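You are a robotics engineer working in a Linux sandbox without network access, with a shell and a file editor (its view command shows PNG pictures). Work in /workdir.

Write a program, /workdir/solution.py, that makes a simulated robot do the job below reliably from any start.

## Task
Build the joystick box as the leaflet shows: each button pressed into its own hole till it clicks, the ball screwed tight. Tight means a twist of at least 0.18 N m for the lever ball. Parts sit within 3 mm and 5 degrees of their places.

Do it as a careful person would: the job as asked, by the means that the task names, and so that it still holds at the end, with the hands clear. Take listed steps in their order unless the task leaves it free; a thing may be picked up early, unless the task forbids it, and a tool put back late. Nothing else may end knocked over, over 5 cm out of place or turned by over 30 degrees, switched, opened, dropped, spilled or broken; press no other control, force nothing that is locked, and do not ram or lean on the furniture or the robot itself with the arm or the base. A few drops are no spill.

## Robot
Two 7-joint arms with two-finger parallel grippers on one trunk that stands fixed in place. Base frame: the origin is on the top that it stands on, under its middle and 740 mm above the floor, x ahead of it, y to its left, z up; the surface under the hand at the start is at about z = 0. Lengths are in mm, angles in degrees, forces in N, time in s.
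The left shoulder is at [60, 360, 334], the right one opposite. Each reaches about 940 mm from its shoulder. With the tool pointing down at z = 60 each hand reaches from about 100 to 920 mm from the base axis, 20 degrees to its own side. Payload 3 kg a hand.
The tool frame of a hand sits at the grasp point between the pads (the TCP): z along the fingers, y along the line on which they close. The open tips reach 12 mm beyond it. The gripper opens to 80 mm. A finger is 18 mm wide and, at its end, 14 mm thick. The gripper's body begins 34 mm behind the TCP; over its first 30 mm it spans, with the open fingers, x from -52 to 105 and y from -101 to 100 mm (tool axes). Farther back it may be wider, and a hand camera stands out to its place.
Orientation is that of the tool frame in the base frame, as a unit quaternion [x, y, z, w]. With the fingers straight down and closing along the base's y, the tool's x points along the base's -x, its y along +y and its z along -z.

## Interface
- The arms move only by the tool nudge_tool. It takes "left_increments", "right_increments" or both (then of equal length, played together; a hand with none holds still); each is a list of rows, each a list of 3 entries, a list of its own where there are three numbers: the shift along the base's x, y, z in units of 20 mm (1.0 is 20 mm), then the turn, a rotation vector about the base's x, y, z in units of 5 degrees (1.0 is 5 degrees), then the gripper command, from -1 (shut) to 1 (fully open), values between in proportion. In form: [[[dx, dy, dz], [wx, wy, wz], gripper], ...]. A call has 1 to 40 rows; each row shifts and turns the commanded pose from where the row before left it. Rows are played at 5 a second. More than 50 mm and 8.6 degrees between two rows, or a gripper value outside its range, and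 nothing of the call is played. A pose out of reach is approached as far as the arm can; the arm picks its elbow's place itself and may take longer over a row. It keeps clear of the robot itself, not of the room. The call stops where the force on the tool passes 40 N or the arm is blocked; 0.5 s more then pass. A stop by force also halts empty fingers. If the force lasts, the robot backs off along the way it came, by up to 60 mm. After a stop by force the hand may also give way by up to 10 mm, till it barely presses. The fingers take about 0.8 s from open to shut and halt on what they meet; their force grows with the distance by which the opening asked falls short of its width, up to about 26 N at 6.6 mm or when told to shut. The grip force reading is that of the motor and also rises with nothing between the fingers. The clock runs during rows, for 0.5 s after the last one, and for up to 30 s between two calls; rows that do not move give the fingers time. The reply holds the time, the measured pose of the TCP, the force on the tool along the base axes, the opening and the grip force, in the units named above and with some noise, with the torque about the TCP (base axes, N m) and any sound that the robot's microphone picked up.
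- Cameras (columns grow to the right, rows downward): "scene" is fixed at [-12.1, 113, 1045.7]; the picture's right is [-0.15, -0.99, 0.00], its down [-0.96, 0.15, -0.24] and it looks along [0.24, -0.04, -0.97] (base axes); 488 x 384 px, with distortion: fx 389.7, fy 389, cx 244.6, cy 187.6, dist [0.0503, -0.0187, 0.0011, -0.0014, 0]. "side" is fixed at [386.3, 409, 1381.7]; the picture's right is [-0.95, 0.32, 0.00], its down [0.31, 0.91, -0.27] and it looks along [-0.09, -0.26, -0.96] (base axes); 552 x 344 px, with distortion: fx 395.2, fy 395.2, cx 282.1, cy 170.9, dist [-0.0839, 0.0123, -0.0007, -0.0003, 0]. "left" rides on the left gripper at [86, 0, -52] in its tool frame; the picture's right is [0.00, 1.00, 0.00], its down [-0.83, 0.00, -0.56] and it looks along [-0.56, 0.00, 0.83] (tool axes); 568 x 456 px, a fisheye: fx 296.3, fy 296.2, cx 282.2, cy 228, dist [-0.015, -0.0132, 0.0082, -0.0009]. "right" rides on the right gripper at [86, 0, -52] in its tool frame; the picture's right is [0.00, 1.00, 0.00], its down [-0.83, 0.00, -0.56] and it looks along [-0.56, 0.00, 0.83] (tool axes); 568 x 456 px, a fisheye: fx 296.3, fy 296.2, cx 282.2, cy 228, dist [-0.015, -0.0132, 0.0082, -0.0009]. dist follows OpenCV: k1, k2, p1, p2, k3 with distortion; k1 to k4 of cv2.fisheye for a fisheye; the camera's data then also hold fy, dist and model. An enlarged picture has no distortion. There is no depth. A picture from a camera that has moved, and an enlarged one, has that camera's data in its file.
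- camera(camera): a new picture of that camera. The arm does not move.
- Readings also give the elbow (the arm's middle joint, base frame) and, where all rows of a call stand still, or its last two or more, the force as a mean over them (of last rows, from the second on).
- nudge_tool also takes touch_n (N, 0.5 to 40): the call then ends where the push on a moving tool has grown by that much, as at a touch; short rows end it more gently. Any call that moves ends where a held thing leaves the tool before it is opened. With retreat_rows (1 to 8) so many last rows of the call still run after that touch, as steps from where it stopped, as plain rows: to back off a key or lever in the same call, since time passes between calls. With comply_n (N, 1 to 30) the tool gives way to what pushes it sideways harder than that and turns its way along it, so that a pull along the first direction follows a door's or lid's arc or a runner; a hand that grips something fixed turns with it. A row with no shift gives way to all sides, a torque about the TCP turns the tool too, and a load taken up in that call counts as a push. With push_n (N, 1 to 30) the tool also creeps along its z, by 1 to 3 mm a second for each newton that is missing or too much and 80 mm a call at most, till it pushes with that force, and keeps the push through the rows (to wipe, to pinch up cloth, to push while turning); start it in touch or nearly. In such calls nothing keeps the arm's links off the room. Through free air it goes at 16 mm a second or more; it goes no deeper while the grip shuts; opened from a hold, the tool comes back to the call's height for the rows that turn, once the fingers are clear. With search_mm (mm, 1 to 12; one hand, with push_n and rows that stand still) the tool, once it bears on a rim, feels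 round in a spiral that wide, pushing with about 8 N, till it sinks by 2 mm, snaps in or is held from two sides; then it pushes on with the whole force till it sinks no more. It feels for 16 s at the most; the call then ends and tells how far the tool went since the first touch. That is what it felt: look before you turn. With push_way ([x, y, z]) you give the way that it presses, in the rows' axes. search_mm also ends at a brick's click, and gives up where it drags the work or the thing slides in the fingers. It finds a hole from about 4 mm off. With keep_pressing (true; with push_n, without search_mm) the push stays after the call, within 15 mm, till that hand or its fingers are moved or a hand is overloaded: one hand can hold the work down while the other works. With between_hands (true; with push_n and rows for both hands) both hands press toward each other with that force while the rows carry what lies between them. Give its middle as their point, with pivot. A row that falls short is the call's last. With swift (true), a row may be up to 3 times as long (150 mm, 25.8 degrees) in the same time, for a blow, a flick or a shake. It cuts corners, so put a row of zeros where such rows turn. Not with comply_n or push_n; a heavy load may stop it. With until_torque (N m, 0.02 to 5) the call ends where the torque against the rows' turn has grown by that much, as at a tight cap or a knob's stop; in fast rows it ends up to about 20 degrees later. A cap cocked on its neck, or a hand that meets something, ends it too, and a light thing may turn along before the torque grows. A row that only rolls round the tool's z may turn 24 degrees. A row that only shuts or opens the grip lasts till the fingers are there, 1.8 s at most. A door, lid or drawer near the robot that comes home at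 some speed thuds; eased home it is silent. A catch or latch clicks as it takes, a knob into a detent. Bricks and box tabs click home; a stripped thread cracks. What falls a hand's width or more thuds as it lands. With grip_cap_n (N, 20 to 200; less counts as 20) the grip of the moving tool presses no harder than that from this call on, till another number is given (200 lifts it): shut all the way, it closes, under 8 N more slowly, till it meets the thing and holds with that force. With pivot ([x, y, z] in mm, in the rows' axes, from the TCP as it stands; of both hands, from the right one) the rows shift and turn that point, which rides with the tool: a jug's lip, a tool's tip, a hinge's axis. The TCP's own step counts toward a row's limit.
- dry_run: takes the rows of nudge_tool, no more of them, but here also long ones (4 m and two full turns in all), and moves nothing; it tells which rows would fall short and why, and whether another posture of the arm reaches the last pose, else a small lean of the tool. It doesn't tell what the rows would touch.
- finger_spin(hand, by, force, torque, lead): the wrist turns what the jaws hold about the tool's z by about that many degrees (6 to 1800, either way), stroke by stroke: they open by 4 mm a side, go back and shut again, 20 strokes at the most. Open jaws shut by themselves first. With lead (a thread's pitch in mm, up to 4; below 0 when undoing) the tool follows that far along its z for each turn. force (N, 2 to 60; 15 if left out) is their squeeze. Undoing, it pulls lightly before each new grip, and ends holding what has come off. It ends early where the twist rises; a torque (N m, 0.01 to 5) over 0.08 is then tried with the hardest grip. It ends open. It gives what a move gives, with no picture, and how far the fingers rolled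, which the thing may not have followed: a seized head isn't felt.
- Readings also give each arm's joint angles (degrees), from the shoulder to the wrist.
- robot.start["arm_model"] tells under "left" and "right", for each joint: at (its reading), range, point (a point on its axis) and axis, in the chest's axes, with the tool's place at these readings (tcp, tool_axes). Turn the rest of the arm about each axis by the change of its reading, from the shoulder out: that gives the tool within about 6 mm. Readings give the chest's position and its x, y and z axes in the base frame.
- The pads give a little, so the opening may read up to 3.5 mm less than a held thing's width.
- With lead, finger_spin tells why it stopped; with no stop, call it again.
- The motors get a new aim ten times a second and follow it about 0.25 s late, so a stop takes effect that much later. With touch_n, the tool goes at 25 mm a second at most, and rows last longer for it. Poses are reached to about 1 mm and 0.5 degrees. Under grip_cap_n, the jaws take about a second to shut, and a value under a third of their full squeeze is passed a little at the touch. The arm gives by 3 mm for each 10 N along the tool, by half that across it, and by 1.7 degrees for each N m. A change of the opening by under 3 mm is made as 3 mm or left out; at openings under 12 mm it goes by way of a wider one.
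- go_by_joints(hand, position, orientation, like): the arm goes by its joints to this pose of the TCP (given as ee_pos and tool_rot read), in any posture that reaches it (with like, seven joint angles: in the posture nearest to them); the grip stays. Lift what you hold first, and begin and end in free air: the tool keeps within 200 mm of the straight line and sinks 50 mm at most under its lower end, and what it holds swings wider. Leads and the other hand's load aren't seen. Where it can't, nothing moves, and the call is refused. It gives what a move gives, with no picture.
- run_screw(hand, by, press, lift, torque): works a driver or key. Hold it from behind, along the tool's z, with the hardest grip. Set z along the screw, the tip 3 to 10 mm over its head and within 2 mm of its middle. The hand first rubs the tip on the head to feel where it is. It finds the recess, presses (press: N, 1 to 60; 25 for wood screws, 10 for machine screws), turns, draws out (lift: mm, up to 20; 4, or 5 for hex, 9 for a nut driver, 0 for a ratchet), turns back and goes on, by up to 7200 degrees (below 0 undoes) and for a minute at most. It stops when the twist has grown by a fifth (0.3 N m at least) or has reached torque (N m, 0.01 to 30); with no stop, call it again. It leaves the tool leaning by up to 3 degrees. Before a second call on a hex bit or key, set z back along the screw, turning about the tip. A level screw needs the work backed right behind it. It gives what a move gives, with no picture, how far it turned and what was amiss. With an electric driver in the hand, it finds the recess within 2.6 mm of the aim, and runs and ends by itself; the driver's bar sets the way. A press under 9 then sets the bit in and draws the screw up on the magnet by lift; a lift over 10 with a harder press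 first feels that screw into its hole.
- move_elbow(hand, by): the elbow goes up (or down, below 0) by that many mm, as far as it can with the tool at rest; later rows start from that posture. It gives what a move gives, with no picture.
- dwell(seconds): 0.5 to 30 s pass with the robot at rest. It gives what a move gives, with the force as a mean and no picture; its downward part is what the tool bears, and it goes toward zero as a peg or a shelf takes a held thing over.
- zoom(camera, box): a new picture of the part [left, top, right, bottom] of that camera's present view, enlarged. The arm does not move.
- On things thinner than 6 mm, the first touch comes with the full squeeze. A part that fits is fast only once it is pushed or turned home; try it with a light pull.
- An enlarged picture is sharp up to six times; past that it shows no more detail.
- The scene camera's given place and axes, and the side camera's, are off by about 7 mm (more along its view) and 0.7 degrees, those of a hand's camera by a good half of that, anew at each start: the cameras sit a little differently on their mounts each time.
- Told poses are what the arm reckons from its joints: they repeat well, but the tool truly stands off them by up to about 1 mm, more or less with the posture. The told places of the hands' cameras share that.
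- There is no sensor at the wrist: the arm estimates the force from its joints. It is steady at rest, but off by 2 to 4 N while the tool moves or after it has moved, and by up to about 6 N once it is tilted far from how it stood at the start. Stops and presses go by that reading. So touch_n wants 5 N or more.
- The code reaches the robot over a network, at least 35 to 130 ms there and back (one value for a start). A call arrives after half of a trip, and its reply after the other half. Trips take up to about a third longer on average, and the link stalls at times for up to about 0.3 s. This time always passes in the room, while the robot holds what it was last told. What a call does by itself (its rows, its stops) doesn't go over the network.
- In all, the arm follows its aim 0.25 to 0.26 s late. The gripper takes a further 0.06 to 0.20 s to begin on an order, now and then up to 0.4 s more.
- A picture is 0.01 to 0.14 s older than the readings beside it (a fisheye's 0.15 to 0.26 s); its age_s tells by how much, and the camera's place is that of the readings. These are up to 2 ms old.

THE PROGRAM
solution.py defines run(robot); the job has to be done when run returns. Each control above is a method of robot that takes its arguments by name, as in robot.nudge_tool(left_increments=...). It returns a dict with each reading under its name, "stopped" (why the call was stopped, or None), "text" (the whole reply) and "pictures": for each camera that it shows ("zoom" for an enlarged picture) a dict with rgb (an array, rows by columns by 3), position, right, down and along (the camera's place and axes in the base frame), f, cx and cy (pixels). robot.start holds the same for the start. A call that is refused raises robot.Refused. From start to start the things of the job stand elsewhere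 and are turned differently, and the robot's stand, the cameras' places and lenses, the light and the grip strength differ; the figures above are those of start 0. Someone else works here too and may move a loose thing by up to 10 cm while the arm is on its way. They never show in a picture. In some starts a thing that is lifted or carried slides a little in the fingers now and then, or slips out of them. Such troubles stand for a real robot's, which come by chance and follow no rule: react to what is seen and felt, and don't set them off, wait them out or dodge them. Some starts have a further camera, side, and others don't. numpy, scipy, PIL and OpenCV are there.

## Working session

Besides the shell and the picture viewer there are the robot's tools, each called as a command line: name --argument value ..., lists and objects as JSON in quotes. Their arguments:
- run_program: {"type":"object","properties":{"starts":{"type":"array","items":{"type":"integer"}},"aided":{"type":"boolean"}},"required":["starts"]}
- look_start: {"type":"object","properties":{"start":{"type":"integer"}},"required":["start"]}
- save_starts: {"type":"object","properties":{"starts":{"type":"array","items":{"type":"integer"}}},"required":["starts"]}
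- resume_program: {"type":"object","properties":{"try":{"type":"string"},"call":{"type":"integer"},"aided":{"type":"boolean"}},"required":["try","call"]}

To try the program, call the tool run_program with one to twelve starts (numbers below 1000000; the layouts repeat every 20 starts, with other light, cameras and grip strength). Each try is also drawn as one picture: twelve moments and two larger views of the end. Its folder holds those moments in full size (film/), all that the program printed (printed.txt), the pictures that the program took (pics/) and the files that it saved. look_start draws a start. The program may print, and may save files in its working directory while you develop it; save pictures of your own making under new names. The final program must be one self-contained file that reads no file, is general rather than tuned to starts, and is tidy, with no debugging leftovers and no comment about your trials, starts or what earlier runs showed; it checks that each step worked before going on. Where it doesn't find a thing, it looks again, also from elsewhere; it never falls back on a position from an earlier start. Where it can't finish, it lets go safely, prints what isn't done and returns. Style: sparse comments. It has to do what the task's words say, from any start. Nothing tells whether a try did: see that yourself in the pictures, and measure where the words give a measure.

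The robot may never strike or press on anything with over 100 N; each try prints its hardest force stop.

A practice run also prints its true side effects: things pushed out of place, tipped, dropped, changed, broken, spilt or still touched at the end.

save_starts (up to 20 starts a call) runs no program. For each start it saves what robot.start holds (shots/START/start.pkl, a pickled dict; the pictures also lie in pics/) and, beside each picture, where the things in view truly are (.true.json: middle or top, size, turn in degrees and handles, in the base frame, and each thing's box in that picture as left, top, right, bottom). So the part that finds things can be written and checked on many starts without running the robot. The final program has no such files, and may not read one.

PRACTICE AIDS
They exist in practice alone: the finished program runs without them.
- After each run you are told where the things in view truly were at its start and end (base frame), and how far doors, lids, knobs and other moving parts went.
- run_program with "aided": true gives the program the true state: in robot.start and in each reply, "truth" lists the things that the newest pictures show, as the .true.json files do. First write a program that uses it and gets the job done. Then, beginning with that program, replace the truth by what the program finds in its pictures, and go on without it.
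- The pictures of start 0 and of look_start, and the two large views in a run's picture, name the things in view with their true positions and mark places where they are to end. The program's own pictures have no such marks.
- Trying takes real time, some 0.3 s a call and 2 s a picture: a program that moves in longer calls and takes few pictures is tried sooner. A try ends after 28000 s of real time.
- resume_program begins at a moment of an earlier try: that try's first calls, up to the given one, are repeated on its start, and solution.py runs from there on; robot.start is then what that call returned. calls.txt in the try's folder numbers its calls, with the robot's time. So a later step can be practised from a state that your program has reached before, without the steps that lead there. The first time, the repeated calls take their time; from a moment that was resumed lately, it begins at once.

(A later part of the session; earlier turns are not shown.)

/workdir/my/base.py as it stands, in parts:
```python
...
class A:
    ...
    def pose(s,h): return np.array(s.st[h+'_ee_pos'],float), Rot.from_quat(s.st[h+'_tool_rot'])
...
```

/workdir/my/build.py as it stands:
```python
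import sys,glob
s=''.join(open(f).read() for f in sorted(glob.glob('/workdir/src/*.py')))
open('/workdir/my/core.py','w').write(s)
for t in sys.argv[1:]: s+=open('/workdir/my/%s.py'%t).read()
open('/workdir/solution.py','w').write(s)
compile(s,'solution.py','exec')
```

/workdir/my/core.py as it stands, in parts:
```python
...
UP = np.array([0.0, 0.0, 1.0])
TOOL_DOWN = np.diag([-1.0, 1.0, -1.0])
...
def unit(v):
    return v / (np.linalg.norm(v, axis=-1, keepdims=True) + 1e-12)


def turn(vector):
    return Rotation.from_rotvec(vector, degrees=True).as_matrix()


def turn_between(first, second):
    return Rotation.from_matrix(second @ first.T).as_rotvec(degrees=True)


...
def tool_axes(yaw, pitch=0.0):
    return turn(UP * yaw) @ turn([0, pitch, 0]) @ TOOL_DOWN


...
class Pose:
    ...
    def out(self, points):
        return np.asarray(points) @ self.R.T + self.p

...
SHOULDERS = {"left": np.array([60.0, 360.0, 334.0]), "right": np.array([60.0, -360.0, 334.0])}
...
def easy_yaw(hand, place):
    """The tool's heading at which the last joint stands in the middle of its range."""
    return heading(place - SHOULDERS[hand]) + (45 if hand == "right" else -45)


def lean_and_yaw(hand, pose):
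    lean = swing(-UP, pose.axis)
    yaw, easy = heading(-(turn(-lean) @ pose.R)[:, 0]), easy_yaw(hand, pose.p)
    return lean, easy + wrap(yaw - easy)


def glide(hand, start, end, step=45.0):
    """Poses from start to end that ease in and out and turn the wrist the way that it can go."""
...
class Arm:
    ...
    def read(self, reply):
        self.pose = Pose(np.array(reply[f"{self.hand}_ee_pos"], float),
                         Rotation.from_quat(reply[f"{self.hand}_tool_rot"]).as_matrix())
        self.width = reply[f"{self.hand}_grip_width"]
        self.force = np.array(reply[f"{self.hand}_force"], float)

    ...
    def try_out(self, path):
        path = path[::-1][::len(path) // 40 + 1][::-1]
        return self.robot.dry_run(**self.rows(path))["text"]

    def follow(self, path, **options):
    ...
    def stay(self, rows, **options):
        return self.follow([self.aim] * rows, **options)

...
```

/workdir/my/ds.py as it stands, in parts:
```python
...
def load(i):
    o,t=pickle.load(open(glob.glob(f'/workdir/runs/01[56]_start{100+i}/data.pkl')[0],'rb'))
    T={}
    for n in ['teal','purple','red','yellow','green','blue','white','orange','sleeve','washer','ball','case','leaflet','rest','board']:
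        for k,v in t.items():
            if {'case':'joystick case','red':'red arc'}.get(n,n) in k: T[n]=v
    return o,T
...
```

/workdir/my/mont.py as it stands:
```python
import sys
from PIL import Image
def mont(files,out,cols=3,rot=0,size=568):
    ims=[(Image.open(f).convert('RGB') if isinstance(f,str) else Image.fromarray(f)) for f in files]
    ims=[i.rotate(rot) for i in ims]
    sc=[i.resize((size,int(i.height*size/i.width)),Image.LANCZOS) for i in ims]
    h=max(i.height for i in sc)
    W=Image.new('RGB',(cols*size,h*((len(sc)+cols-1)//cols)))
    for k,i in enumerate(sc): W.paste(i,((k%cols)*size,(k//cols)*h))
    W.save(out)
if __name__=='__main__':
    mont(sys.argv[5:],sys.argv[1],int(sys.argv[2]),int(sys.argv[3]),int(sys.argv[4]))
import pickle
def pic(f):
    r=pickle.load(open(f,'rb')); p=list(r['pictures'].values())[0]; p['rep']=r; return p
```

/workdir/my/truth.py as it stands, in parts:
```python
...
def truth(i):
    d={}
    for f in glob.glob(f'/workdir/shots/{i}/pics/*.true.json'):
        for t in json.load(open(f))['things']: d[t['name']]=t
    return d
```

```bash
cd /workdir && cat my/p1.py my/ds.py my/truth.py; ls *.pkl; cat shots/0/pics/000_scene.true.json | head -c 2500
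```

```text
from ds import *; from core import *; import time
S=pickle.load(open('scenes.pkl','rb')); F=pickle.load(open('fits.pkl','rb'))
for i in range(20):
    sc=S[i]; sc.loose={r[1]:r[2] for r in F if r[0]==i}; s=f'L{i} '; t0=time.time()
    for n in STEPS:
        g=rank_grasps(sc,n,'right'); part=sc.loose[n]
        if not g: s+=f'{n}:NONE '
        else:
            h,t=g[0]; lean=lean_in_hand(t.inverse()@part); gap=room(sc,h,[t],GRIPS[n][0]+12,n)[0]
            if abs(lean)>1 or gap<9 or strain(h,t)>2: s+=f'{n}({part.p[0]:.0f},{part.p[1]:.0f},t{angle(part.axis,UP):.0f}):{h[0]} l{lean:.0f} g{gap:.0f} s{strain(h,t):.1f} n{len(g)}| '
        del sc.loose[n]; sc.fitted.append(n)
    print(s,f'{time.time()-t0:.0f}s')
import sys,pickle,glob; sys.path.insert(0,'/workdir/my')
import numpy as np
from mont import mont
def load(i):
    o,t=pickle.load(open(glob.glob(f'/workdir/runs/01[56]_start{100+i}/data.pkl')[0],'rb'))
    T={}
    for n in ['teal','purple','red','yellow','green','blue','white','orange','sleeve','washer','ball','case','leaflet','rest','board']:
        for k,v in t.items():
            if {'case':'joystick case','red':'red arc'}.get(n,n) in k: T[n]=v
    return o,T
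import cv2
def draw(v,items,S=1,gain=1.3):
    im=cv2.resize(v.rgb,None,fx=S,fy=S,interpolation=cv2.INTER_CUBIC); im=np.clip(im*gain,0,255).astype(np.uint8)
    for P,col in items:
        for q in v.project(P):
            x,y=int(round((q[0]+.5)*S-.5)),int(round((q[1]+.5)*S-.5))
            if abs(x)<9999 and abs(y)<9999: cv2.rectangle(im,(x,y),(x+1,y+1),col,-1)
    return im
import json,glob
def truth(i):
    d={}
    for f in glob.glob(f'/workdir/shots/{i}/pics/*.true.json'):
        for t in json.load(open(f))['things']: d[t['name']]=t
    return d
{"time_s": 0.0, "things": [{"name": "shaft sleeve", "centre": [448.0, 341.0, 25.0], "size": [14.0, 14.0, 32.0], "yaw": 175.0, "tilt": 0, "foot_top_z": [9.0, 41.0], "box": [135, 122, 143, 131]}, {"name": "dust washer", "centre": [325.0, 361.0, 22.0], "size": [38.0, 38.0, 2.0], "yaw": 90.0, "tilt": 0, "foot_top_z": [21.0, 23.0], "box": [129, 163, 143, 176]}, {"name": "large red arcade button", "centre": [227.0, -95.0, 24.0], "size": [34.0, 34.0, 30.0], "yaw": -146.0, "tilt": 0, "foot_top_z": [9.0, 39.0], "box": [302, 172, 315, 186]}, {"name": "large yellow arcade button", "centre": [409.0, -63.0, 24.0], "size": [34.0, 34.0, 30.0], "yaw": -78.0, "tilt": 0, "foot_top_z": [9.0, 39.0], "box": [279, 112, 291, 126]}, {"name": "large green arcade button", "centre": [262.0, -32.0, 24.0], "size": [34.0, 34.0, 30.0], "yaw": 108.0, "tilt": 0, "foot_top_z": [9.0, 39.0], "box": [277, 163, 289, 177]}, {"name": "large blue arcade button", "centre": [430.0, -226.0, 24.0], "size": [34.0, 34.0, 30.0], "yaw": -93.0, "tilt": 0, "foot_top_z": [9.0, 39.0], "box": [334, 97, 347, 111]}, {"name": "large white arcade button", "centre": [113.0, -128.0, 15.0], "size": [34.0, 34.0, 30.0], "yaw": 81.0, "tilt": 0, "foot_top_z": [0.0, 30.0], "box": [322,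 212, 335, 225]}, {"name": "large orange arcade button", "centre": [487.0, -134.0, 24.0], "size": [34.0, 34.0, 30.0], "yaw": -144.0, "tilt": 0, "foot_top_z": [9.0, 39.0], "box": [298, 84, 311, 97]}, {"name": "small teal arcade button", "centre": [317.0, -281.0, 13.0], "size": [28.0, 28.0, 30.0], "yaw": 169.0, "tilt": 83, "foot_top_z": [-7.0, 34.0], "box": [360, 134, 373, 145]}, {"name": "small purple arcade button", "centre": [524.0, -57.0, 24.0], "size": [28.0, 28.0, 30.0], "yaw": -83.0, "tilt": 0, "foot_top_z": [9.0, 39.0], "box": [271, 77, 280, 88]}, {"name": "lever ball", "centre": [348.0, 472.0, 26.0], "size": [35.0, 35.0, 33.0], "yaw": 154.0, "tilt": 0, "foot_top_z": [9.0, 42.0], "box": [87, 161, 101, 174]}, {"name": "joystick box leaflet", "centre": [650.0, 135.0, 133.0], "size": [420.0, 193.0, 265.0], "yaw": -90.0, "tilt": 0, "foot_top_z": [0.0, 265.0], "box": [122, -10, 280, 97]}, {"name": "joystick case", "centre": [385.0, 135.0, 55.0], "size": [280.0, 170.0, 91.0], "yaw": -90.0, "tilt": 0, "foot_top_z": [9.0, 100.0], "box": [160, 96, 271, 175]}, {"name": "peg rest", "centre": [325.0, 395.0, 17.0], "size": [110.0, 40.0, 16.0], "yaw": -90.0, "tilt": 0, "foot_top_z": [9.0, 25.0], "box": [104, 163, 146, 183]}, {"name": "grey project ls: cannot access '*.pkl': No such file or directory
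```

```bash
cd /workdir && ls my/*.pkl
python3 - <<'E'
import sys; sys.path.insert(0,'my')
from truth import truth
for i in range(20):
    t=truth(i); print(i,t['joystick case']['centre'][:2],[v['centre'] for k,v in t.items() if 'board' in k], end=' | ')
E
cat > my/t_elbow.py <<'E'

import pickle
def run(robot):
    rng = np.random.default_rng(1); D = []
    arms = {h: Arm(robot, h) for h in SHOULDERS}
    def rec(kind, a, r, path=None):
        D.append(dict(kind=kind, hand=a.hand, q=r[a.hand + '_joint angles'], e=r[a.hand + '_elbow'], p=a.pose.p, R=a.pose.R, path=path and [(x.p, x.R) for x in path], stopped=r['stopped'], text=r['text'][:200]))
    for a in arms.values():
        rec('start', a, robot.start)
    def go(a, goal, chunk=40):
        path = glide(a.hand, a.aim, goal, 45); path += path[-1:]
        if 'fall short' in a.try_out(path): return False
        for i in range(0, len(path), chunk):
            r = a.follow(path[i:i + chunk]); rec('move', a, r, path[i:i + chunk])
        return True
    for a in arms.values(): go(a, Pose(np.r_[a.pose.p[:2], 420], a.pose.R))
    for h, a in arms.items():
        s = 1 if h == 'left' else -1
        o = arms['left' if h == 'right' else 'right']
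        go(o, Pose(np.array([480., -s * 340, 480]), TOOL_DOWN))
        for k in range(24):
            p = np.array([rng.uniform(230, 450), s * rng.uniform(-30, 300), rng.uniform(170, 330)])
            goal = Pose(p, tool_axes(easy_yaw(h, p) + rng.uniform(-110, 110), rng.uniform(-15, 35)))
            try: go(a, goal, 40 if k % 2 else 5)
            except Trouble as t: print(t); break
            if k % 4 == 3:
                r = robot.dwell(seconds=3); a.read(r); rec('dwell', a, r)
                r = robot.move_elbow(hand=h, by=200); a.read(r); rec('up', a, r)
                r = a.stay(5); rec('stay', a, r)
    pickle.dump((robot.start['arm_model'], D), open('elbow.pkl', 'wb'))
E
python3 my/build.py t_elbow
```

```text
my/cal.pkl
my/casefit.pkl
my/fits.pkl
my/scenes.pkl
0 [385.0, 135.0] [[375.0, 135.0, 5.0]] | 1 [385.0, 85.0] [[375.0, 85.0, 5.0]] | Traceback (most recent call last):
  File "<stdin>", line 4, in <module>
KeyError: 'joystick case'
```

run_program --starts '[3]'

```text
start 3: the program ran to its end; ended at 221 s after 145 calls; force stops 0; side effects: none; picture: runs/019_start3/film.png
truly, at the start (base frame, mm): shaft sleeve middle [505.0, 216.0, 25.0], turned 128.0 degrees; dust washer middle [325.0, 311.0, 22.0], turned 90.0 degrees; large red arcade button middle [198.0, -265.0, 15.0], turned -46.0 degrees; large yellow arcade button middle [402.0, -281.0, 24.0], turned 164.0 degrees; large green arcade button middle [176.0, -37.0, 15.0], turned -112.0 degrees; large blue arcade button middle [331.0, -175.0, 24.0], turned 1.0 degrees; large white arcade button middle [116.0, -164.0, 15.0], turned 163.0 degrees; large orange arcade button middle [332.0, -339.0, 15.0], turned 44.0 degrees; small teal arcade button middle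 [492.0, -244.0, 24.0], turned -8.0 degrees; small purple arcade button middle [520.0, -6.0, 24.0], turned -116.0 degrees; lever ball middle [383.0, 389.0, 26.0], turned -13.0 degrees; joystick box leaflet middle [650.0, 85.0, 133.0], turned -90.0 degrees; joystick case middle [385.0, 85.0, 55.0], turned -90.0 degrees; grey project board middle [375.0, 85.0, 5.0], turned -90.0 degrees
truly, at the end (base frame, mm): shaft sleeve middle [505.0, 216.0, 25.0], turned 128.0 degrees; dust washer middle [325.0, 311.0, 22.0], turned 90.0 degrees; large red arcade button middle [198.0, -265.0, 15.0], turned -46.0 degrees; large yellow arcade button middle [402.0, -281.0, 24.0], turned 164.0 degrees; large green arcade button middle [176.0, -37.0, 15.0], turned -112.0 degrees; large blue arcade button middle [331.0, -175.0, 24.0], turned 1.0 degrees; large white arcade button middle [116.0, -164.0, 15.0], turned 163.0 degrees; large orange arcade button middle [332.0, -339.0, 15.0], turned 44.0 degrees; small teal arcade button middle [492.0, -244.0, 24.0], turned -8.0 degrees; small purple arcade button middle [520.0, -6.0, 24.0], turned -116.0 degrees; lever ball middle [383.0, 389.0, 26.0], turned -13.0 degrees; joystick case middle [385.0, 85.0, 55.0], turned -90.0 degrees; grey project board middle [375.0, 85.0, 5.0], turned -90.0 degrees
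stopped in row 5 (right hand): the arm was blocked (forearm on something outside); the commanded pose is now the measured one
```

```bash
cd /workdir && cat > my/fk.py <<'E'
import sys,pickle; sys.path.insert(0,'/workdir/my')
from core import *
np.set_printoptions(precision=1, suppress=True, linewidth=220)
def fk(m,q):
    T=Pose(np.array([0,0,334.]),np.eye(3)); P=[];A=[]
    for p,a,d in zip(m['point'],m['axis'],np.subtract(q,m['at'])):
        p=np.array(p); a=unit(np.array(a)); P.append(T.out(p)); A.append(T.R@a)
        R=turn(a*d); T=T@Pose(p-R@p,R)
    return T@Pose(np.array(m['tcp']),Rotation.from_matrix(np.array(m['tool_axes']).T).as_matrix()),np.array(P),np.array(A)
def swivel(hand,P):
    s,e,w=P[0],P[3],P[4]; u=unit(w-s); up=unit(UP-u*u[2]); side=np.cross(up,u)
    d=e-s; return np.degrees(np.arctan2(d@side,d@up))
E
cat > my/e1.py <<'E'
from fk import *
M,D=pickle.load(open('/workdir/runs/019_start3/elbow.pkl','rb'))
for d in D:
    T,P,A=fk(M[d['hand']],d['q']); lean,yaw=lean_and_yaw(d['hand'],Pose(d['p'],d['R']))
    print(d['kind'][:5],d['hand'][0],d['p'].round(),f'tw {yaw-easy_yaw(d["hand"],d["p"]):.0f}',lean[:2].round(),'q',np.array(d['q']).round(),'e',np.array(d['e']).round(),f'sw {swivel(d["hand"],P):.0f}',f'fk {np.linalg.norm(T.p-d["p"]):.0f} {np.linalg.norm(P[3]-d["e"]):.0f}', d['text'][:60] if d['kind']=='up' else '')
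E
cd my; python3 e1.py
```

```text
start l [608. 217. 356.] tw 60 [ 0. -0.] q [ 10.   2.   5. 112.  -0.  66.  15.] e [152. 337. 647.] sw 0 fk 1 0 
start r [ 645. -249.  316.] tw -56 [ 0. -0.] q [  5.   9.   6. 109.  -1.  62.  11.] e [ 189. -340.  633.] sw -1 fk 0 0 
move l [608. 217. 420.] tw 60 [ 0. -0.] q [ 10.   1.   5. 105.  -0.  75.  15.] e [143. 339. 649.] sw 0 fk 0 1 
move r [ 645. -249.  420.] tw -56 [ 0. -0.] q [ 5.  6.  6. 98. -1. 76. 11.] e [ 173. -341.  640.] sw -1 fk 0 1 
move r [ 480. -340.  480.] tw -48 [ 0. -0.] q [  2. -25.   1. 123.   0.  82.   2.] e [   1. -360.  655.] sw 1 fk 0 1 
move l [493. 246. 321.] tw 77 [-0.  0.] q [  9. -16.   6. 138.   2.  58.  30.] e [ 49. 354. 660.] sw -2 fk 1 0 
move l [352. 281. 201.] tw 98 [-0.  0.] q [  8. -32.   9. 171.   8.  41.  47.] e [-40. 361. 645.] sw -5 fk 0 0 
move l [343. 284. 194.] tw 99 [-0.  1.] q [  8. -33.   9. 173.   8.  40.  48.] e [-45. 361. 643.] sw -5 fk 1 0 
move l [323. 243. 236.] tw 11 [-12.  -7.] q [-22. -66.  50. 174.  62.  68. -80.] e [-165.  201.  509.] sw -53 fk 1 1 
move l [360. 195. 228.] tw 38 [-6. -3.] q [-32. -60.  64. 162.  63.  68. -52.] e [-118.  161.  523.] sw -56 fk 1 0 
move l [396. 147. 222.] tw 63 [0. 0.] q [-44. -59.  75. 149.  60.  71. -25.] e [-73. 124. 516.] sw -59 fk 1 0 
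move l [396. 147. 222.] tw 63 [0. 0.] q [-44. -59.  75. 149.  60.  71. -26.] e [-73. 124. 516.] sw -59 fk 1 0 
move l [330.  14. 235.] tw -65 [-1.  2.] q [ -22.  -33.   73.  143.   41.   57. -141.] e [-51. 228. 611.] sw -33 fk 1 1 
dwell l [330.  14. 235.] tw -65 [-1.  2.] q [ -22.  -33.   73.  143.   41.   57. -141.] e [-52. 228. 611.] sw -33 fk 0 1 
up l [330.  14. 235.] tw -65 [-1.  2.] q [   8.  -14.   44.  145.   16.   47. -122.] e [ 34. 305. 655.] sw -10 fk 1 0 clock: 30.6
left_ee_pos: [329.9, 14.0, 234.9]
left_tool_rot:
stay l [330.  14. 235.] tw -65 [-1.  2.] q [   8.  -14.   44.  145.   16.   47. -122.] e [ 34. 305. 655.] sw -10 fk 1 0 
move l [338.  20. 236.] tw -42 [-2.  6.] q [   5.  -13.   44.  144.   20.   50. -103.] e [ 41. 304. 655.] sw -10 fk 1 0 
move l [351.  31. 240.] tw -9 [-4. 12.] q [  1. -11.  44. 141.  23.  55. -74.] e [ 57. 303. 656.] sw -8 fk 0 1 
move l [363.  40. 241.] tw 24 [-6. 17.] q [ -3.  -8.  44. 139.  25.  60. -43.] e [ 76. 304. 655.] sw -6 fk 1 0 
move l [376.  50. 244.] tw 56 [-8. 23.] q [ -6.  -5.  43. 135.  26.  65. -11.] e [ 99. 307. 654.] sw -4 fk 1 1 
move l [389.  59. 247.] tw 89 [-10.  28.] q [ -8.  -1.  42. 132.  25.  70.  22.] e [125. 314. 651.] sw -0 fk 1 0 
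move l [395.  63. 248.] tw 106 [-11.  31.] q [ -9.   1.  41. 130.  25.  73.  38.] e [138. 318. 648.] sw 1 fk 0 1 
move l [389. 150. 216.] tw -75 [ 16. -30.] q [ -4. -27.  46. 164. -29.  26. -86.] e [-28. 294. 642.] sw -20 fk 0 0 
move l [381. 126. 225.] tw -50 [ 14. -22.] q [  0. -25.  45. 159. -16.  34. -75.] e [-20. 303. 646.] sw -18 fk 0 1 
move l [370.  90. 240.] tw -16 [ 13. -11.] q [ -1. -22.  48. 151.  -2.  45. -56.] e [ -5. 298. 648.] sw -17 fk 1 0 
move l [358.  56. 253.] tw 17 [11. -1.] q [ -4. -17.  52. 142.   6.  57. -31.] e [ 20. 292. 651.] sw -14 fk 0 0 
move l [346.  20. 267.] tw 51 [10. 10.] q [-11. -11.  59. 133.  10.  67.  -2.] e [ 56. 287. 652.] sw -10 fk 0 1 
move l [343.  10. 272.] tw 61 [ 9. 13.] q [-12.  -8.  60. 130.  11.  70.   7.] e [ 72. 290. 653.] sw -7 fk 1 1 
move l [431. -15. 257.] tw -9 [-12.   2.] q [ -8.  -1.  51. 133.  16.  42. -68.] e [114. 303. 651.] sw -1 fk 1 1 
dwell l [431. -15. 256.] tw -9 [-12.   2.] q [ -8.  -1.  51. 133.  16.  42. -68.] e [115. 303. 651.] sw -1 fk 1 0 
up l [431. -15. 256.] tw -9 [-12.   2.] q [ -8.  -1.  51. 133.  16.  42. -68.] e [115. 303. 651.] sw -1 fk 1 0 clock: 65.5
left_ee_pos: [431.4, -15.3, 256.5]
left_tool_rot
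stay l [431. -15. 256.] tw -9 [-12.   2.] q [ -8.  -1.  51. 133.  16.  42. -68.] e [115. 303. 651.] sw -1 fk 1 0 
move l [402. 118. 261.] tw -28 [ 6. -5.] q [ -8. -24.  46. 148.  12.  49. -81.] e [ -7. 290. 646.] sw -18 fk 1 0 
move l [372. 251. 265.] tw -53 [ 24. -12.] q [ -8. -43.  42. 164.  -0.  50. -91.] e [-100.  283.  608.] sw -30 fk 0 0 
move l [372. 251. 265.] tw -52 [ 24. -12.] q [ -8. -43.  42. 164.  -0.  50. -91.] e [-100.  283.  608.] sw -30 fk 0 0 
move l [343. 138. 290.] tw -77 [  9. -24.] q [  14.  -43.   35.  165.    0.   41. -117.] e [-115.  354.  610.] sw -27 fk 1 0 
move l [349. 153. 276.] tw -54 [  7. -22.] q [   9.  -44.   38.  166.    9.   39. -100.] e [-116.  337.  608.] sw -28 fk 0 1 
move l [357. 174. 255.] tw -21 [  5. -17.] q [  2. -43.  42. 167.  20.  38. -76.] e [-111.  311.  608.] sw -29 fk 0 1 
move l [365. 194. 235.] tw 12 [  3. -13.] q [ -6. -41.  46. 167.  30.  39. -51.] e [-96. 284. 611.] sw -30 fk 1 0 
move l [375. 214. 214.] tw 44 [ 1. -8.] q [-15. -38.  50. 166.  37.  40. -25.] e [-71. 258. 615.] sw -30 fk 0 1 
move l [381. 229. 200.] tw 67 [-0. -5.] q [-22. -36.  53. 165.  41.  41.  -6.] e [-48. 246. 620.] sw -29 fk 0 1 
move l [381. 229. 200.] tw 67 [-0. -5.] q [-22. -36.  53. 165.  41.  41.  -6.] e [-48. 246. 620.] sw -29 fk 0 1 
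move l [248. 252. 308.] tw 83 [-1.  9.] q [-10. -70.  31. 166.  30.  90.   5.] e [-200.  272.  511.] sw -46 fk 1 1 
dwell l [248. 252. 307.] tw 83 [-1.  9.] q [-10. -69.  31. 166.  30.  90.   5.] e [-200.  271.  511.] sw -46 fk 1 1 
up l [248. 252. 307.] tw 83 [-1.  9.] q [ 13. -62.  12. 168.  14.  82.  23.] e [-178.  396.  554.] sw -17 fk 0 1 clock: 90.8
left_ee_pos: [247.8, 251.8, 307.2]
left_tool_rot
stay l [248. 252. 307.] tw 83 [-1.  9.] q [ 13. -62.  12. 168.  14.  82.  23.] e [-179.  396.  554.] sw -17 fk 0 0 
move l [262. 163. 297.] tw 77 [ 6. 11.] q [ 20. -42.  21. 158.  15.  76.  17.] e [-95. 386. 620.] sw -18 fk 0 1 
move l [281.  36. 281.] tw 59 [17. 14.] q [ 24. -12.  30. 135.   6.  77.   8.] e [ 49. 319. 658.] sw -6 fk 1 0 
move l [290. -28. 274.] tw 49 [22. 15.] q [ 26.   4.  33. 120.  -1.  83.   4.] e [123. 279. 644.] sw 2 fk 0 0 
move l [293.  40. 272.] tw 67 [18. 28.] q [ 21.  -3.  28. 129.  10.  86.  13.] e [100. 303. 653.] sw -1 fk 0 0 
move l [285.  63. 282.] tw 46 [17. 20.] q [ 22. -12.  27. 136.   9.  81.  -7.] e [ 49. 324. 658.] sw -6 fk 0 1 
move l [275.  94. 297.] tw 16 [15.  8.] q [ 28. -26.  24. 146.   6.  75. -35.] e [-17. 363. 651.] sw -12 fk 0 1 
move l [264. 124. 311.] tw -12 [14. -3.] q [ 34. -38.  20. 155.   0.  70. -57.] e [-67. 413. 630.] sw -15 fk 1 0 
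move l [263. 129. 313.] tw -17 [14. -5.] q [ 36. -40.  19. 156.  -1.  70. -61.] e [-72. 422. 626.] sw -15 fk 0 1 
move l [235. 191. 316.] tw 72 [ 9. 28.] q [ 13. -39.  21. 153.  18.  94.   6.] e [-82. 361. 628.] sw -17 fk 1 0 
dwell l [235. 191. 316.] tw 72 [ 9. 28.] q [ 13. -39.  21. 153.  17.  94.   6.] e [-82. 361. 628.] sw -17 fk 1 0 
up l [236. 191. 316.] tw 72 [ 9. 28.] q [ 23. -37.  12. 153.  14.  92.  11.] e [-63. 393. 635.] sw -9 fk 0 1 clock: 116.9
left_ee_pos: [235.5, 191.2, 316.0]
left_tool_ro
stay l [236. 191. 316.] tw 72 [ 9. 28.] q [ 23. -37.  12. 153.  14.  92.  11.] e [-63. 393. 635.] sw -9 fk 0 1 
move l [258. 170. 312.] tw 52 [ 9. 20.] q [ 27. -35.  11. 152.  11.  85.  -5.] e [-50. 399. 639.] sw -8 fk 1 0 
move l [287. 139. 307.] tw 22 [10.  9.] q [ 33. -32.  11. 151.   4.  74. -27.] e [-32. 402. 644.] sw -7 fk 0 1 
move l [318. 108. 302.] tw -7 [11. -2.] q [ 37. -28.  11. 150.  -5.  64. -48.] e [-10. 394. 651.] sw -6 fk 1 0 
move l [348.  78. 298.] tw -37 [ 12. -14.] q [ 39. -23.  11. 148. -17.  56. -67.] e [ 13. 379. 657.] sw -5 fk 1 1 
move l [374.  52. 293.] tw -62 [ 12. -23.] q [ 40. -18.  12. 146. -29.  50. -81.] e [ 34. 359. 660.] sw -4 fk 0 1 
move l [376.  51. 293.] tw -63 [ 12. -24.] q [ 40. -18.  12. 146. -30.  50. -82.] e [ 35. 358. 660.] sw -4 fk 1 0 
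move l [379.  42. 270.] tw -81 [  7. -14.] q [  43.  -13.    6.  145.  -20.   47. -109.] e [ 59. 349. 660.] sw -1 fk 0 1 
move l [383.  30. 238.] tw -105 [ 2. -0.] q [  47.   -7.   -1.  141.   -2.   46. -148.] e [ 92. 328. 657.] sw 0 fk 1 1 
move l [383.  28. 233.] tw -108 [0. 2.] q [  48.   -6.   -2.  141.    1.   46. -154.] e [ 96. 324. 657.] sw 0 fk 1 1 
move l [323.   5. 272.] tw -26 [ 18. -12.] q [ 46.  -9.  14. 137. -20.  62. -54.] e [ 67. 323. 658.] sw -2 fk 1 1 
dwell l [323.   5. 272.] tw -26 [ 18. -12.] q [ 46.  -9.  14. 137. -20.  62. -54.] e [ 67. 323. 658.] sw -2 fk 1 1 
up l [323.   5. 272.] tw -26 [ 18. -12.] q [ 46.  -9.  14. 137. -20.  62. -54.] e [ 67. 323. 658.] sw -2 fk 1 1 clock: 140.7
left_ee_pos: [323.4, 4.9, 271.6]
left_tool_rot:
stay l [323.   5. 272.] tw -26 [ 18. -12.] q [ 46.  -9.  14. 137. -20.  62. -54.] e [ 67. 323. 658.] sw -2 fk 1 1 
move l [338.  36. 282.] tw -10 [19. -4.] q [ 42. -10.  12. 136. -13.  67. -43.] e [ 65. 332. 659.] sw -2 fk 0 0 
move l [360.  81. 298.] tw 14 [20.  7.] q [ 37. -10.   9. 133.  -7.  76. -26.] e [ 72. 335. 659.] sw -2 fk 1 1 
move l [375. 112. 308.] tw 29 [21. 15.] q [ 34.  -8.   7. 129.  -5.  84. -12.] e [ 84. 332. 659.] sw -1 fk 0 1 
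move l [375. 112. 308.] tw 29 [21. 15.] q [ 34.  -8.   7. 129.  -5.  84. -12.] e [ 84. 331. 659.] sw -1 fk 1 0 
move l [306. 150. 201.] tw 109 [ 1. -3.] q [ 29. -28.  15. 169.   7.  38.  60.] e [-21. 381. 650.] sw -7 fk 0 1 
move l [300.  99. 204.] tw 94 [5. 3.] q [ 34. -19.  15. 158.   5.  46.  46.] e [ 24. 358. 659.] sw -5 fk 1 1 
move l [291.  29. 209.] tw 71 [11. 10.] q [ 38.  -6.  16. 143.   4.  58.  22.] e [ 83. 313. 656.] sw -2 fk 1 0 
move l [287.  -6. 211.] tw 58 [14. 14.] q [ 40.   1.  17. 134.   4.  64.   9.] e [109. 288. 649.] sw 0 fk 1 0 
move l [259.  94. 236.] tw 36 [7. 4.] q [ 43. -26.  12. 159.   5.  55. -12.] e [ -1. 394. 653.] sw -6 fk 0 0 
dwell l [259.  94. 236.] tw 36 [7. 4.] q [ 43. -26.  12. 159.   5.  55. -12.] e [ -1. 394. 653.] sw -6 fk 0 0 
up l [259.  94. 236.] tw 36 [7. 4.] q [ 43. -26.  12. 159.   5.  55. -12.] e [ -1. 394. 653.] sw -6 fk 0 0 clock: 163.9
left_ee_pos: [259.4, 93.7, 236.5]
left_tool_rot
stay l [259.  94. 236.] tw 36 [7. 4.] q [ 43. -26.  12. 159.   5.  55. -12.] e [ -1. 394. 653.] sw -6 fk 0 0 
move l [481. 340. 480.] tw 48 [0. 0.] q [ 12. -25.  -7. 122.  -3.  83.   6.] e [  5. 383. 655.] sw 5 fk 1 0 
move r [ 409. -286.  367.] tw -36 [-3.  3.] q [  8. -34.   4. 145.   0.  72. -10.] e [ -45. -370.  643.] sw 3 fk 0 1 
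move r [ 359. -247.  286.] tw -30 [-4.  6.] q [ 15. -34.   6. 157.   2.  64. -17.] e [ -49. -380.  641.] sw 4 fk 0 1 
move r [311.  -6. 202.] tw -48 [-1.  1.] q [ 29.  -8.  26. 148.   6.  40.  -1.] e [  70. -313.  657.] sw 3 fk 1 1 
move r [308. -42. 231.] tw -23 [-4. -4.] q [ 31. -17.  23. 153.   2.  44. -22.] e [  25. -343.  658.] sw 7 fk 1 1 
move r [304. -94. 272.] tw 13 [ -8. -11.] q [ 36. -30.  18. 158.  -6.  51. -50.] e [ -29. -393.  646.] sw 10 fk 0 1 
move r [ 300. -146.  313.] tw 49 [-13. -18.] q [ 40. -43.  12. 161. -16.  60. -79.] e [ -69. -448.  621.] sw 10 fk 1 0 
move r [ 299. -161.  325.] tw 60 [-14. -20.] q [ 42. -46.  10. 162. -20.  62. -87.] e [ -78. -465.  611.] sw 9 fk 0 1 
move r [ 398. -167.  317.] tw 42 [-9. -5.] q [ 33. -26.   1. 148. -11.  60. -78.] e [   3. -395.  654.] sw 1 fk 0 0 
dwell r [ 398. -167.  317.] tw 42 [-9. -5.] q [ 33. -26.   1. 148. -11.  60. -78.] e [   3. -395.  654.] sw 1 fk 0 0 
up r [ 398. -167.  317.] tw 42 [-9. -5.] q [ 33. -26.   1. 148. -11.  60. -78.] e [   3. -395.  654.] sw 1 fk 0 0 clock: 188.6
left_ee_pos: [480.6, 339.7, 479.7]
left_tool_ro
stay r [ 398. -167.  317.] tw 42 [-9. -5.] q [ 33. -26.   1. 148. -11.  60. -78.] e [   3. -395.  654.] sw 1 fk 0 0 
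move r [ 360. -159.  288.] tw 12 [-7. -1.] q [ 30. -28.   6. 153.  -4.  59. -53.] e [ -11. -392.  651.] sw 3 fk 0 1 
move r [ 306. -146.  248.] tw -31 [-5.  4.] q [ 28. -30.  14. 160.   7.  56. -19.] e [ -27. -385.  648.] sw 8 fk 1 1 
move r [ 255. -133.  210.] tw -74 [-3.  9.] q [ 28. -31.  21. 165.  19.  54.  13.] e [ -38. -378.  645.] sw 11 fk 0 0 
move r [ 248. -131.  204.] tw -81 [-3. 10.] q [ 28. -30.  23. 166.  20.  54.  18.] e [ -37. -376.  645.] sw 12 fk 0 1 
move r [404. -67. 293.] tw 5 [ 7. -0.] q [ 34. -16.   5. 143.  10.  48. -58.] e [  50. -358.  660.] sw 2 fk 0 1 
move r [419. -81. 262.] tw 34 [6. 3.] q [ 35. -11.   0. 142.   9.  48. -87.] e [  76. -347.  660.] sw 0 fk 1 0 
move r [440. -99. 223.] tw 71 [4. 8.] q [  36.   -4.   -4.  140.   10.   49. -124.] e [ 114. -328.  655.] sw -0 fk 1 1 
move r [ 443. -103.  216.] tw 77 [4. 8.] q [  36.   -2.   -4.  139.    9.   48. -130.] e [ 119. -325.  653.] sw -0 fk 0 1 
move r [393. -32. 233.] tw -59 [-14.  23.] q [ 41.   9.   1. 120.   5.  78.  10.] e [ 157. -272.  633.] sw -0 fk 0 1 
dwell r [393. -32. 233.] tw -59 [-14.  23.] q [ 41.   9.   1. 120.   5.  78.  10.] e [ 157. -272.  633.] sw -0 fk 0 1 
up r [393. -32. 233.] tw -59 [-14.  23.] q [ 41.   9.   1. 120.   5.  78.  10.] e [ 157. -272.  633.] sw -0 fk 0 1 clock: 214.2
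left_ee_pos: [480.6, 339.7, 479.7]
left_tool_ro
stay r [393. -32. 233.] tw -59 [-14.  23.] q [ 41.   9.   1. 120.   5.  78.  10.] e [ 157. -272.  633.] sw -0 fk 0 1 
move r [ 370. -108.  243.] tw -32 [-13.  16.] q [ 39.  -7.   0. 138.   0.  70. -13.] e [  95. -331.  657.] sw 0 fk 0 1 
move r [ 339. -215.  258.] tw 9 [-12.   5.] q [ 38. -31.  -7. 158. -12.  63. -43.] e [  -5. -425.  647.] sw -4 fk 0 0 
```

```bash
cd /workdir && cat > my/e2.py <<'E'
from fk import *
M,D=pickle.load(open('/workdir/runs/019_start3/elbow.pkl','rb'))
def step(m,q,goal,W):
    for _ in range(3):
        T,P,A=fk(m,q); J=np.vstack([np.cross(A,T.p-P).T/1000,A.T])
        e=np.r_[(goal.p-T.p)/1000,np.radians(turn_between(T.R,goal.R))]
        q=q+np.degrees(W*(J.T@np.linalg.solve((J*W)@J.T+1e-6*np.eye(6),e)))
    return q
last={}
for d in D:
    h=d['hand']
    if d['kind']=='move':
        q=np.array(last[h]['q'])
        for p,R in d['path']: q=step(M[h],q,Pose(p,R),np.ones(7))
        T,P,A=fk(M[h],q); P0=fk(M[h],last[h]['q'])[1]
        print(h[0],len(d['path']),'q',np.array(d['q']).round(),'dq',(np.array(d['q'])-q).round(1),'de',(d['e']-P[3]).round(), 'sw0 %.0f pred %.0f true %.0f'%(swivel(h,P0),swivel(h,P),swivel(h,fk(M[h],d['q'])[1])))
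    last[h]=d
E
cd my; python3 e2.py
```

```text
l 4 q [ 10.   1.   5. 105.  -0.  75.  15.] dq [-0.  -0.   0.1 -0.  -0.   0.   0.1] de [-1.  1.  0.] sw0 0 pred 0 true 0
r 6 q [ 5.  6.  6. 98. -1. 76. 11.] dq [ 0.  -0.1 -0.1  0.2  0.1 -0.  -0.1] de [-1.  0.  0.] sw0 -1 pred -1 true -1
r 9 q [  2. -25.   1. 123.   0.  82.   2.] dq [ 0.1 -0.1 -0.1  0.1 -0.  -0.   0.1] de [-0.  0. -0.] sw0 -1 pred 1 true 1
l 5 q [  9. -16.   6. 138.   2.  58.  30.] dq [-0.1  0.2  0.1 -0.2  0.2  0.2 -0.1] de [ 1. -0. -0.] sw0 0 pred -2 true -2
l 5 q [  8. -32.   9. 171.   8.  41.  47.] dq [-0.3  0.1  0.6 -0.2  0.1 -0.   0.1] de [ 0. -1.  0.] sw0 -2 pred -5 true -5
l 2 q [  8. -33.   9. 173.   8.  40.  48.] dq [-0.2 -0.   0.2 -0.1 -0.2  0.2  0.1] de [-0. -1. -0.] sw0 -5 pred -5 true -5
l 18 q [-22. -66.  50. 174.  62.  68. -80.] dq [-52.9 -16.1  65.3  -5.4  67.4  28.2 -45.5] de [ -71. -276.  -88.] sw0 -5 pred 13 true -53
l 5 q [-32. -60.  64. 162.  63.  68. -52.] dq [-0.1  0.3  0.2 -0.1 -0.3 -0.3  0.6] de [ 1. -0.  1.] sw0 -53 pred -56 true -56
l 5 q [-44. -59.  75. 149.  60.  71. -25.] dq [ 0.   0.2  0.1 -0.1 -0.3 -0.2  0.2] de [0. 1. 1.] sw0 -56 pred -59 true -59
l 1 q [-44. -59.  75. 149.  60.  71. -26.] dq [ 0.  -0.1  0.1 -0.1 -0.1 -0.1 -0. ] de [-0. -0. -1.] sw0 -59 pred -59 true -59
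l 22 q [ -22.  -33.   73.  143.   41.   57. -141.] dq [-0.3 -0.3  0.1 -0.2  0.1  0.4 -0.2] de [-0. -2. -1.] sw0 -59 pred -33 true -33
l 5 q [   5.  -13.   44.  144.   20.   50. -103.] dq [ 0.8  0.1 -0.8  0.2  0.  -0.1  0.3] de [ 0.  1. -0.] sw0 -10 pred -10 true -10
l 5 q [  1. -11.  44. 141.  23.  55. -74.] dq [ 1.1  0.1 -1.2  0.   0.   0.2 -0.1] de [1. 2. 1.] sw0 -10 pred -8 true -8
l 5 q [ -3.  -8.  44. 139.  25.  60. -43.] dq [ 0.8 -0.1 -1.   0.2  0.2 -0.   0.2] de [-0.  1. -0.] sw0 -8 pred -6 true -6
l 5 q [ -6.  -5.  43. 135.  26.  65. -11.] dq [ 0.7 -0.3 -0.9  0.3  0.3 -0.2 -0.2] de [-1. -0.  0.] sw0 -6 pred -3 true -4
l 5 q [ -8.  -1.  42. 132.  25.  70.  22.] dq [ 0.8 -0.2 -0.7  0.  -0.1  0.1  0.1] de [-1. -0.  1.] sw0 -4 pred -0 true -0
l 5 q [ -9.   1.  41. 130.  25.  73.  38.] dq [ 0.3 -0.3 -0.4  0.2  0.1 -0.1 -0.1] de [-1.  0. -0.] sw0 -0 pred 1 true 1
l 33 q [ -4. -27.  46. 164. -29.  26. -86.] dq [-0.5 -0.9  0.5  0.4  1.7 -0.3 -1.3] de [-5. -2. -1.] sw0 1 pred -19 true -20
l 5 q [  0. -25.  45. 159. -16.  34. -75.] dq [ 0.8 -0.3 -1.   0.2  0.   0.3  0.1] de [-2.  3.  1.] sw0 -20 pred -18 true -18
l 5 q [ -1. -22.  48. 151.  -2.  45. -56.] dq [-0.4 -0.6  0.3 -0.   0.8  0.5 -0.8] de [-3. -0. -1.] sw0 -18 pred -16 true -17
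l 5 q [ -4. -17.  52. 142.   6.  57. -31.] dq [ 1.1 -0.2 -1.2  0.1 -0.1  0.4  0.1] de [-1.  2.  0.] sw0 -17 pred -14 true -14
l 5 q [-11. -11.  59. 133.  10.  67.  -2.] dq [-1.3 -1.1  1.2  0.2  0.9  0.4 -0.5] de [-6. -3. -1.] sw0 -14 pred -9 true -10
l 4 q [-12.  -8.  60. 130.  11.  70.   7.] dq [ 0.4 -0.7 -0.7  0.2  0.5  0.4 -0.6] de [-4.  0.  0.] sw0 -10 pred -7 true -7
l 15 q [ -8.  -1.  51. 133.  16.  42. -68.] dq [ 2.3 -0.8 -2.5  0.2  1.   0.5 -0.9] de [-4.  0.  1.] sw0 -7 pred -0 true -1
l 5 q [ -8. -24.  46. 148.  12.  49. -81.] dq [-0.5 -0.1  0.3 -0.   0.5 -0.1 -0.6] de [ 0. -1. -0.] sw0 -1 pred -18 true -18
l 5 q [ -8. -43.  42. 164.  -0.  50. -91.] dq [ 0.1  0.4 -0.2 -0.2 -0.5  0.1  0.6] de [2. 1. 1.] sw0 -18 pred -30 true -30
l 1 q [ -8. -43.  42. 164.  -0.  50. -91.] dq [-0.2  0.2  0.2 -0.2 -0.1  0.2  0.3] de [ 1. -1.  1.] sw0 -30 pred -30 true -30
l 12 q [  14.  -43.   35.  165.    0.   41. -117.] dq [ 0.   0.4 -0.1 -0.2 -0.6 -0.   0.7] de [ 2. -1.  1.] sw0 -30 pred -27 true -27
l 5 q [   9.  -44.   38.  166.    9.   39. -100.] dq [-0.4  0.1  0.5 -0.   0.4 -0.4  0.1] de [ 0. -2. -0.] sw0 -27 pred -28 true -28
l 5 q [  2. -43.  42. 167.  20.  38. -76.] dq [-0.4 -0.2  0.6 -0.   0.2  0.1  0.1] de [-0. -2. -0.] sw0 -28 pred -29 true -29
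l 5 q [ -6. -41.  46. 167.  30.  39. -51.] dq [-0.4  0.1  0.4 -0.1  0.3  0.2  0.2] de [ 0. -1. -0.] sw0 -29 pred -30 true -30
l 5 q [-15. -38.  50. 166.  37.  40. -25.] dq [-0.2  0.3  0.2 -0.3 -0.3  0.2  0.6] de [ 2. -1.  0.] sw0 -30 pred -30 true -30
l 5 q [-22. -36.  53. 165.  41.  41.  -6.] dq [ 0.3  0.7 -0.5 -0.2 -0.9 -0.1  1. ] de [3. 3. 2.] sw0 -30 pred -29 true -29
l 1 q [-22. -36.  53. 165.  41.  41.  -6.] dq [-0.4  0.3  0.2 -0.3 -0.1  0.3  0.4] de [2. 0. 0.] sw0 -29 pred -29 true -29
l 8 q [-10. -70.  31. 166.  30.  90.   5.] dq [ 0.1  0.2 -0.  -0.1  0.1  0.   0.3] de [0. 1. 1.] sw0 -29 pred -46 true -46
l 5 q [ 20. -42.  21. 158.  15.  76.  17.] dq [ 0.   0.1  0.  -0.1 -0.1  0.   0.2] de [ 1. -0.  0.] sw0 -17 pred -18 true -18
l 5 q [ 24. -12.  30. 135.   6.  77.   8.] dq [ 0.2  0.4 -0.2 -0.3 -0.2  0.5  0.2] de [ 2. -1.  0.] sw0 -18 pred -7 true -6
l 5 q [ 26.   4.  33. 120.  -1.  83.   4.] dq [ 0.2  0.1 -0.2 -0.2 -0.2  0.3  0.4] de [ 1. -0. -0.] sw0 -6 pred 2 true 2
l 9 q [ 21.  -3.  28. 129.  10.  86.  13.] dq [ 0.1  0.2 -0.1 -0.2 -0.2  0.1  0.2] de [ 1. -0. -0.] sw0 2 pred -1 true -1
l 5 q [ 22. -12.  27. 136.   9.  81.  -7.] dq [ 0.2  0.2 -0.2 -0.   0.  -0.   0.2] de [ 1.  0. -1.] sw0 -1 pred -6 true -6
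l 5 q [ 28. -26.  24. 146.   6.  75. -35.] dq [ 0.3  0.2 -0.2 -0.  -0.1 -0.2  0.1] de [ 1.  0. -0.] sw0 -6 pred -12 true -12
l 5 q [ 34. -38.  20. 155.   0.  70. -57.] dq [ 0.2  0.  -0.1 -0.  -0.3 -0.   0.5] de [0. 0. 0.] sw0 -12 pred -15 true -15
l 3 q [ 36. -40.  19. 156.  -1.  70. -61.] dq [ 0.   0.3  0.1 -0.2  0.   0.1  0.2] de [ 1. -0.  0.] sw0 -15 pred -15 true -15
l 20 q [ 13. -39.  21. 153.  18.  94.   6.] dq [-0.   0.1  0.3  0.1  0.2 -0.2  0.4] de [ 0. -1.  0.] sw0 -15 pred -17 true -17
l 5 q [ 27. -35.  11. 152.  11.  85.  -5.] dq [-0.   0.5  0.  -0.1  0.2 -0.1  0.1] de [ 3. -1.  1.] sw0 -9 pred -8 true -8
l 5 q [ 33. -32.  11. 151.   4.  74. -27.] dq [-0.1  0.2  0.2 -0.  -0.1 -0.1  0.1] de [ 1. -1. -0.] sw0 -8 pred -7 true -7
l 5 q [ 37. -28.  11. 150.  -5.  64. -48.] dq [-0.1  0.3  0.2 -0.2 -0.1  0.1  0.3] de [ 1. -2.  0.] sw0 -7 pred -6 true -6
l 5 q [ 39. -23.  11. 148. -17.  56. -67.] dq [-0.2  0.2  0.2 -0.2 -0.1  0.3  0.3] de [ 1. -0.  1.] sw0 -6 pred -5 true -5
l 5 q [ 40. -18.  12. 146. -29.  50. -81.] dq [-0.2  0.1  0.2 -0.1 -0.1  0.2  0.2] de [ 0. -1.  1.] sw0 -5 pred -4 true -4
l 2 q [ 40. -18.  12. 146. -30.  50. -82.] dq [-0.   0.   0.1  0.  -0.2 -0.1  0.2] de [ 0. -0.  0.] sw0 -4 pred -4 true -4
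l 5 q [  43.  -13.    6.  145.  -20.   47. -109.] dq [-0.2 -0.1  0.2  0.2 -0.4 -0.5  0.2] de [-0. -0. -1.] sw0 -4 pred -1 true -1
l 5 q [  47.   -7.   -1.  141.   -2.   46. -148.] dq [-0.5  0.2  0.5 -0.3  0.   0.1 -0. ] de [ 1. -1. -1.] sw0 -1 pred 0 true 0
l 3 q [  48.   -6.   -2.  141.    1.   46. -154.] dq [-0.1  0.   0.  -0.   0.  -0.4  0.3] de [-0. -1.  0.] sw0 0 pred 0 true 0
l 16 q [ 46.  -9.  14. 137. -20.  62. -54.] dq [-0.8  0.1  0.8 -0.3 -0.   0.3  0.2] de [-0. -1. -1.] sw0 0 pred -2 true -2
l 5 q [ 42. -10.  12. 136. -13.  67. -43.] dq [-0.3  0.1  0.3 -0.1 -0.1  0.   0.2] de [-0. -0. -0.] sw0 -2 pred -2 true -2
l 5 q [ 37. -10.   9. 133.  -7.  76. -26.] dq [-0.3  0.2  0.2 -0.1  0.   0.1  0.3] de [ 1. -0. -1.] sw0 -2 pred -2 true -2
l 5 q [ 34.  -8.   7. 129.  -5.  84. -12.] dq [-0.2  0.4  0.3 -0.4 -0.2  0.3  0.2] de [ 2. -1.  0.] sw0 -2 pred -1 true -1
l 1 q [ 34.  -8.   7. 129.  -5.  84. -12.] dq [ 0.   0.5  0.1 -0.3 -0.2  0.3  0.1] de [ 2. -2. -0.] sw0 -1 pred -1 true -1
l 17 q [ 29. -28.  15. 169.   7.  38.  60.] dq [ 1.   0.4 -1.4 -0.1 -1.2  0.   0.6] de [4. 2. 1.] sw0 -1 pred -8 true -7
l 5 q [ 34. -19.  15. 158.   5.  46.  46.] dq [-0.4  0.4  0.4 -0.3  0.2  0.3  0.1] de [ 1. -1.  1.] sw0 -7 pred -5 true -5
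l 5 q [ 38.  -6.  16. 143.   4.  58.  22.] dq [-0.5  0.2  0.4 -0.2  0.1  0.3  0.2] de [ 1. -1. -1.] sw0 -5 pred -2 true -2
l 5 q [ 40.   1.  17. 134.   4.  64.   9.] dq [-0.3  0.1  0.2  0.  -0.1 -0.1  0.3] de [ 1. -0.  0.] sw0 -2 pred 0 true 0
l 8 q [ 43. -26.  12. 159.   5.  55. -12.] dq [ 1.5  0.5 -1.7 -0.2 -1.  -0.1  1. ] de [5. 1. 1.] sw0 0 pred -7 true -6
l 14 q [ 12. -25.  -7. 122.  -3.  83.   6.] dq [-0.8  0.4  0.6 -0.3  0.2  0.3  0. ] de [ 2. -2.  0.] sw0 -6 pred 5 true 5
r 5 q [  8. -34.   4. 145.   0.  72. -10.] dq [ 0.  -0.3  0.   0.2  0.  -0.1 -0.1] de [-1.  0. -1.] sw0 1 pred 3 true 3
r 5 q [ 15. -34.   6. 157.   2.  64. -17.] dq [ 0.1  0.   0.  -0.  -0.1  0.   0.1] de [ 0. -1. -0.] sw0 3 pred 4 true 4
r 10 q [ 29.  -8.  26. 148.   6.  40.  -1.] dq [ 0.2  0.1 -0.3 -0.1  0.   0.1  0.1] de [ 1.  0. -0.] sw0 4 pred 4 true 3
r 5 q [ 31. -17.  23. 153.   2.  44. -22.] dq [ 0.2 -0.  -0.3  0.1  0.2 -0.2 -0.2] de [ 1. -0. -0.] sw0 3 pred 7 true 7
r 5 q [ 36. -30.  18. 158.  -6.  51. -50.] dq [ 0.2 -0.1 -0.4  0.3 -0.  -0.2 -0.5] de [ 1. -1. -0.] sw0 7 pred 10 true 10
r 5 q [ 40. -43.  12. 161. -16.  60. -79.] dq [ 0.1 -0.1 -0.2  0.  -0.2  0.1  0. ] de [ 0. -0.  0.] sw0 10 pred 10 true 10
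r 4 q [ 42. -46.  10. 162. -20.  62. -87.] dq [-0.1 -0.1 -0.1  0.2 -0.1 -0.2  0.1] de [0. 0. 0.] sw0 10 pred 10 true 9
r 10 q [ 33. -26.   1. 148. -11.  60. -78.] dq [ 0.2 -0.1 -0.3  0.   0.  -0.2 -0.3] de [ 0. -1.  0.] sw0 9 pred 1 true 1
r 5 q [ 30. -28.   6. 153.  -4.  59. -53.] dq [-0.2 -0.  -0.   0.1  0.1 -0.2  0. ] de [-0. -0. -0.] sw0 1 pred 3 true 3
r 5 q [ 28. -30.  14. 160.   7.  56. -19.] dq [-0.1  0.   0.1  0.1 -0.1 -0.2  0.2] de [0. 1. 0.] sw0 3 pred 8 true 8
r 5 q [ 28. -31.  21. 165.  19.  54.  13.] dq [ 0.1 -0.   0.   0.2  0.  -0.3  0.3] de [-0. -0. -0.] sw0 8 pred 11 true 11
r 3 q [ 28. -30.  23. 166.  20.  54.  18.] dq [-0.1  0.2  0.2 -0.2 -0.4 -0.   0.1] de [ 1.  1. -0.] sw0 11 pred 12 true 12
r 15 q [ 34. -16.   5. 143.  10.  48. -58.] dq [-0.1  0.2  0.2 -0.2 -0.1 -0.1  0.3] de [ 1.  1. -0.] sw0 12 pred 1 true 2
r 5 q [ 35. -11.   0. 142.   9.  48. -87.] dq [-0.2  0.2  0.1  0.1  0.1 -0.3 -0.5] de [ 1.  1. -0.] sw0 2 pred 0 true 0
r 5 q [  36.   -4.   -4.  140.   10.   49. -124.] dq [-0.6  0.3  0.4 -0.3  0.3  0.3 -0.4] de [2. 0. 0.] sw0 0 pred -0 true -0
r 3 q [  36.   -2.   -4.  139.    9.   48. -130.] dq [-0.1  0.2  0.1  0.  -0.1 -0.4  0. ] de [ 1. -0. -1.] sw0 -0 pred -0 true -0
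r 22 q [ 41.   9.   1. 120.   5.  78.  10.] dq [-1.4  0.3  1.4 -0.4 -0.3  0.2  0.1] de [ 2.  1. -1.] sw0 -0 pred 0 true -0
r 5 q [ 39.  -7.   0. 138.   0.  70. -13.] dq [-0.4  0.2  0.3 -0.1  0.1  0.  -0.3] de [ 0.  1. -1.] sw0 -0 pred -0 true 0
r 5 q [ 38. -31.  -7. 158. -12.  63. -43.] dq [ 1.4  0.1 -1.4 -0.  -0.9 -0.3  0.7] de [ 3. -3. -0.] sw0 0 pred -3 true -4
```

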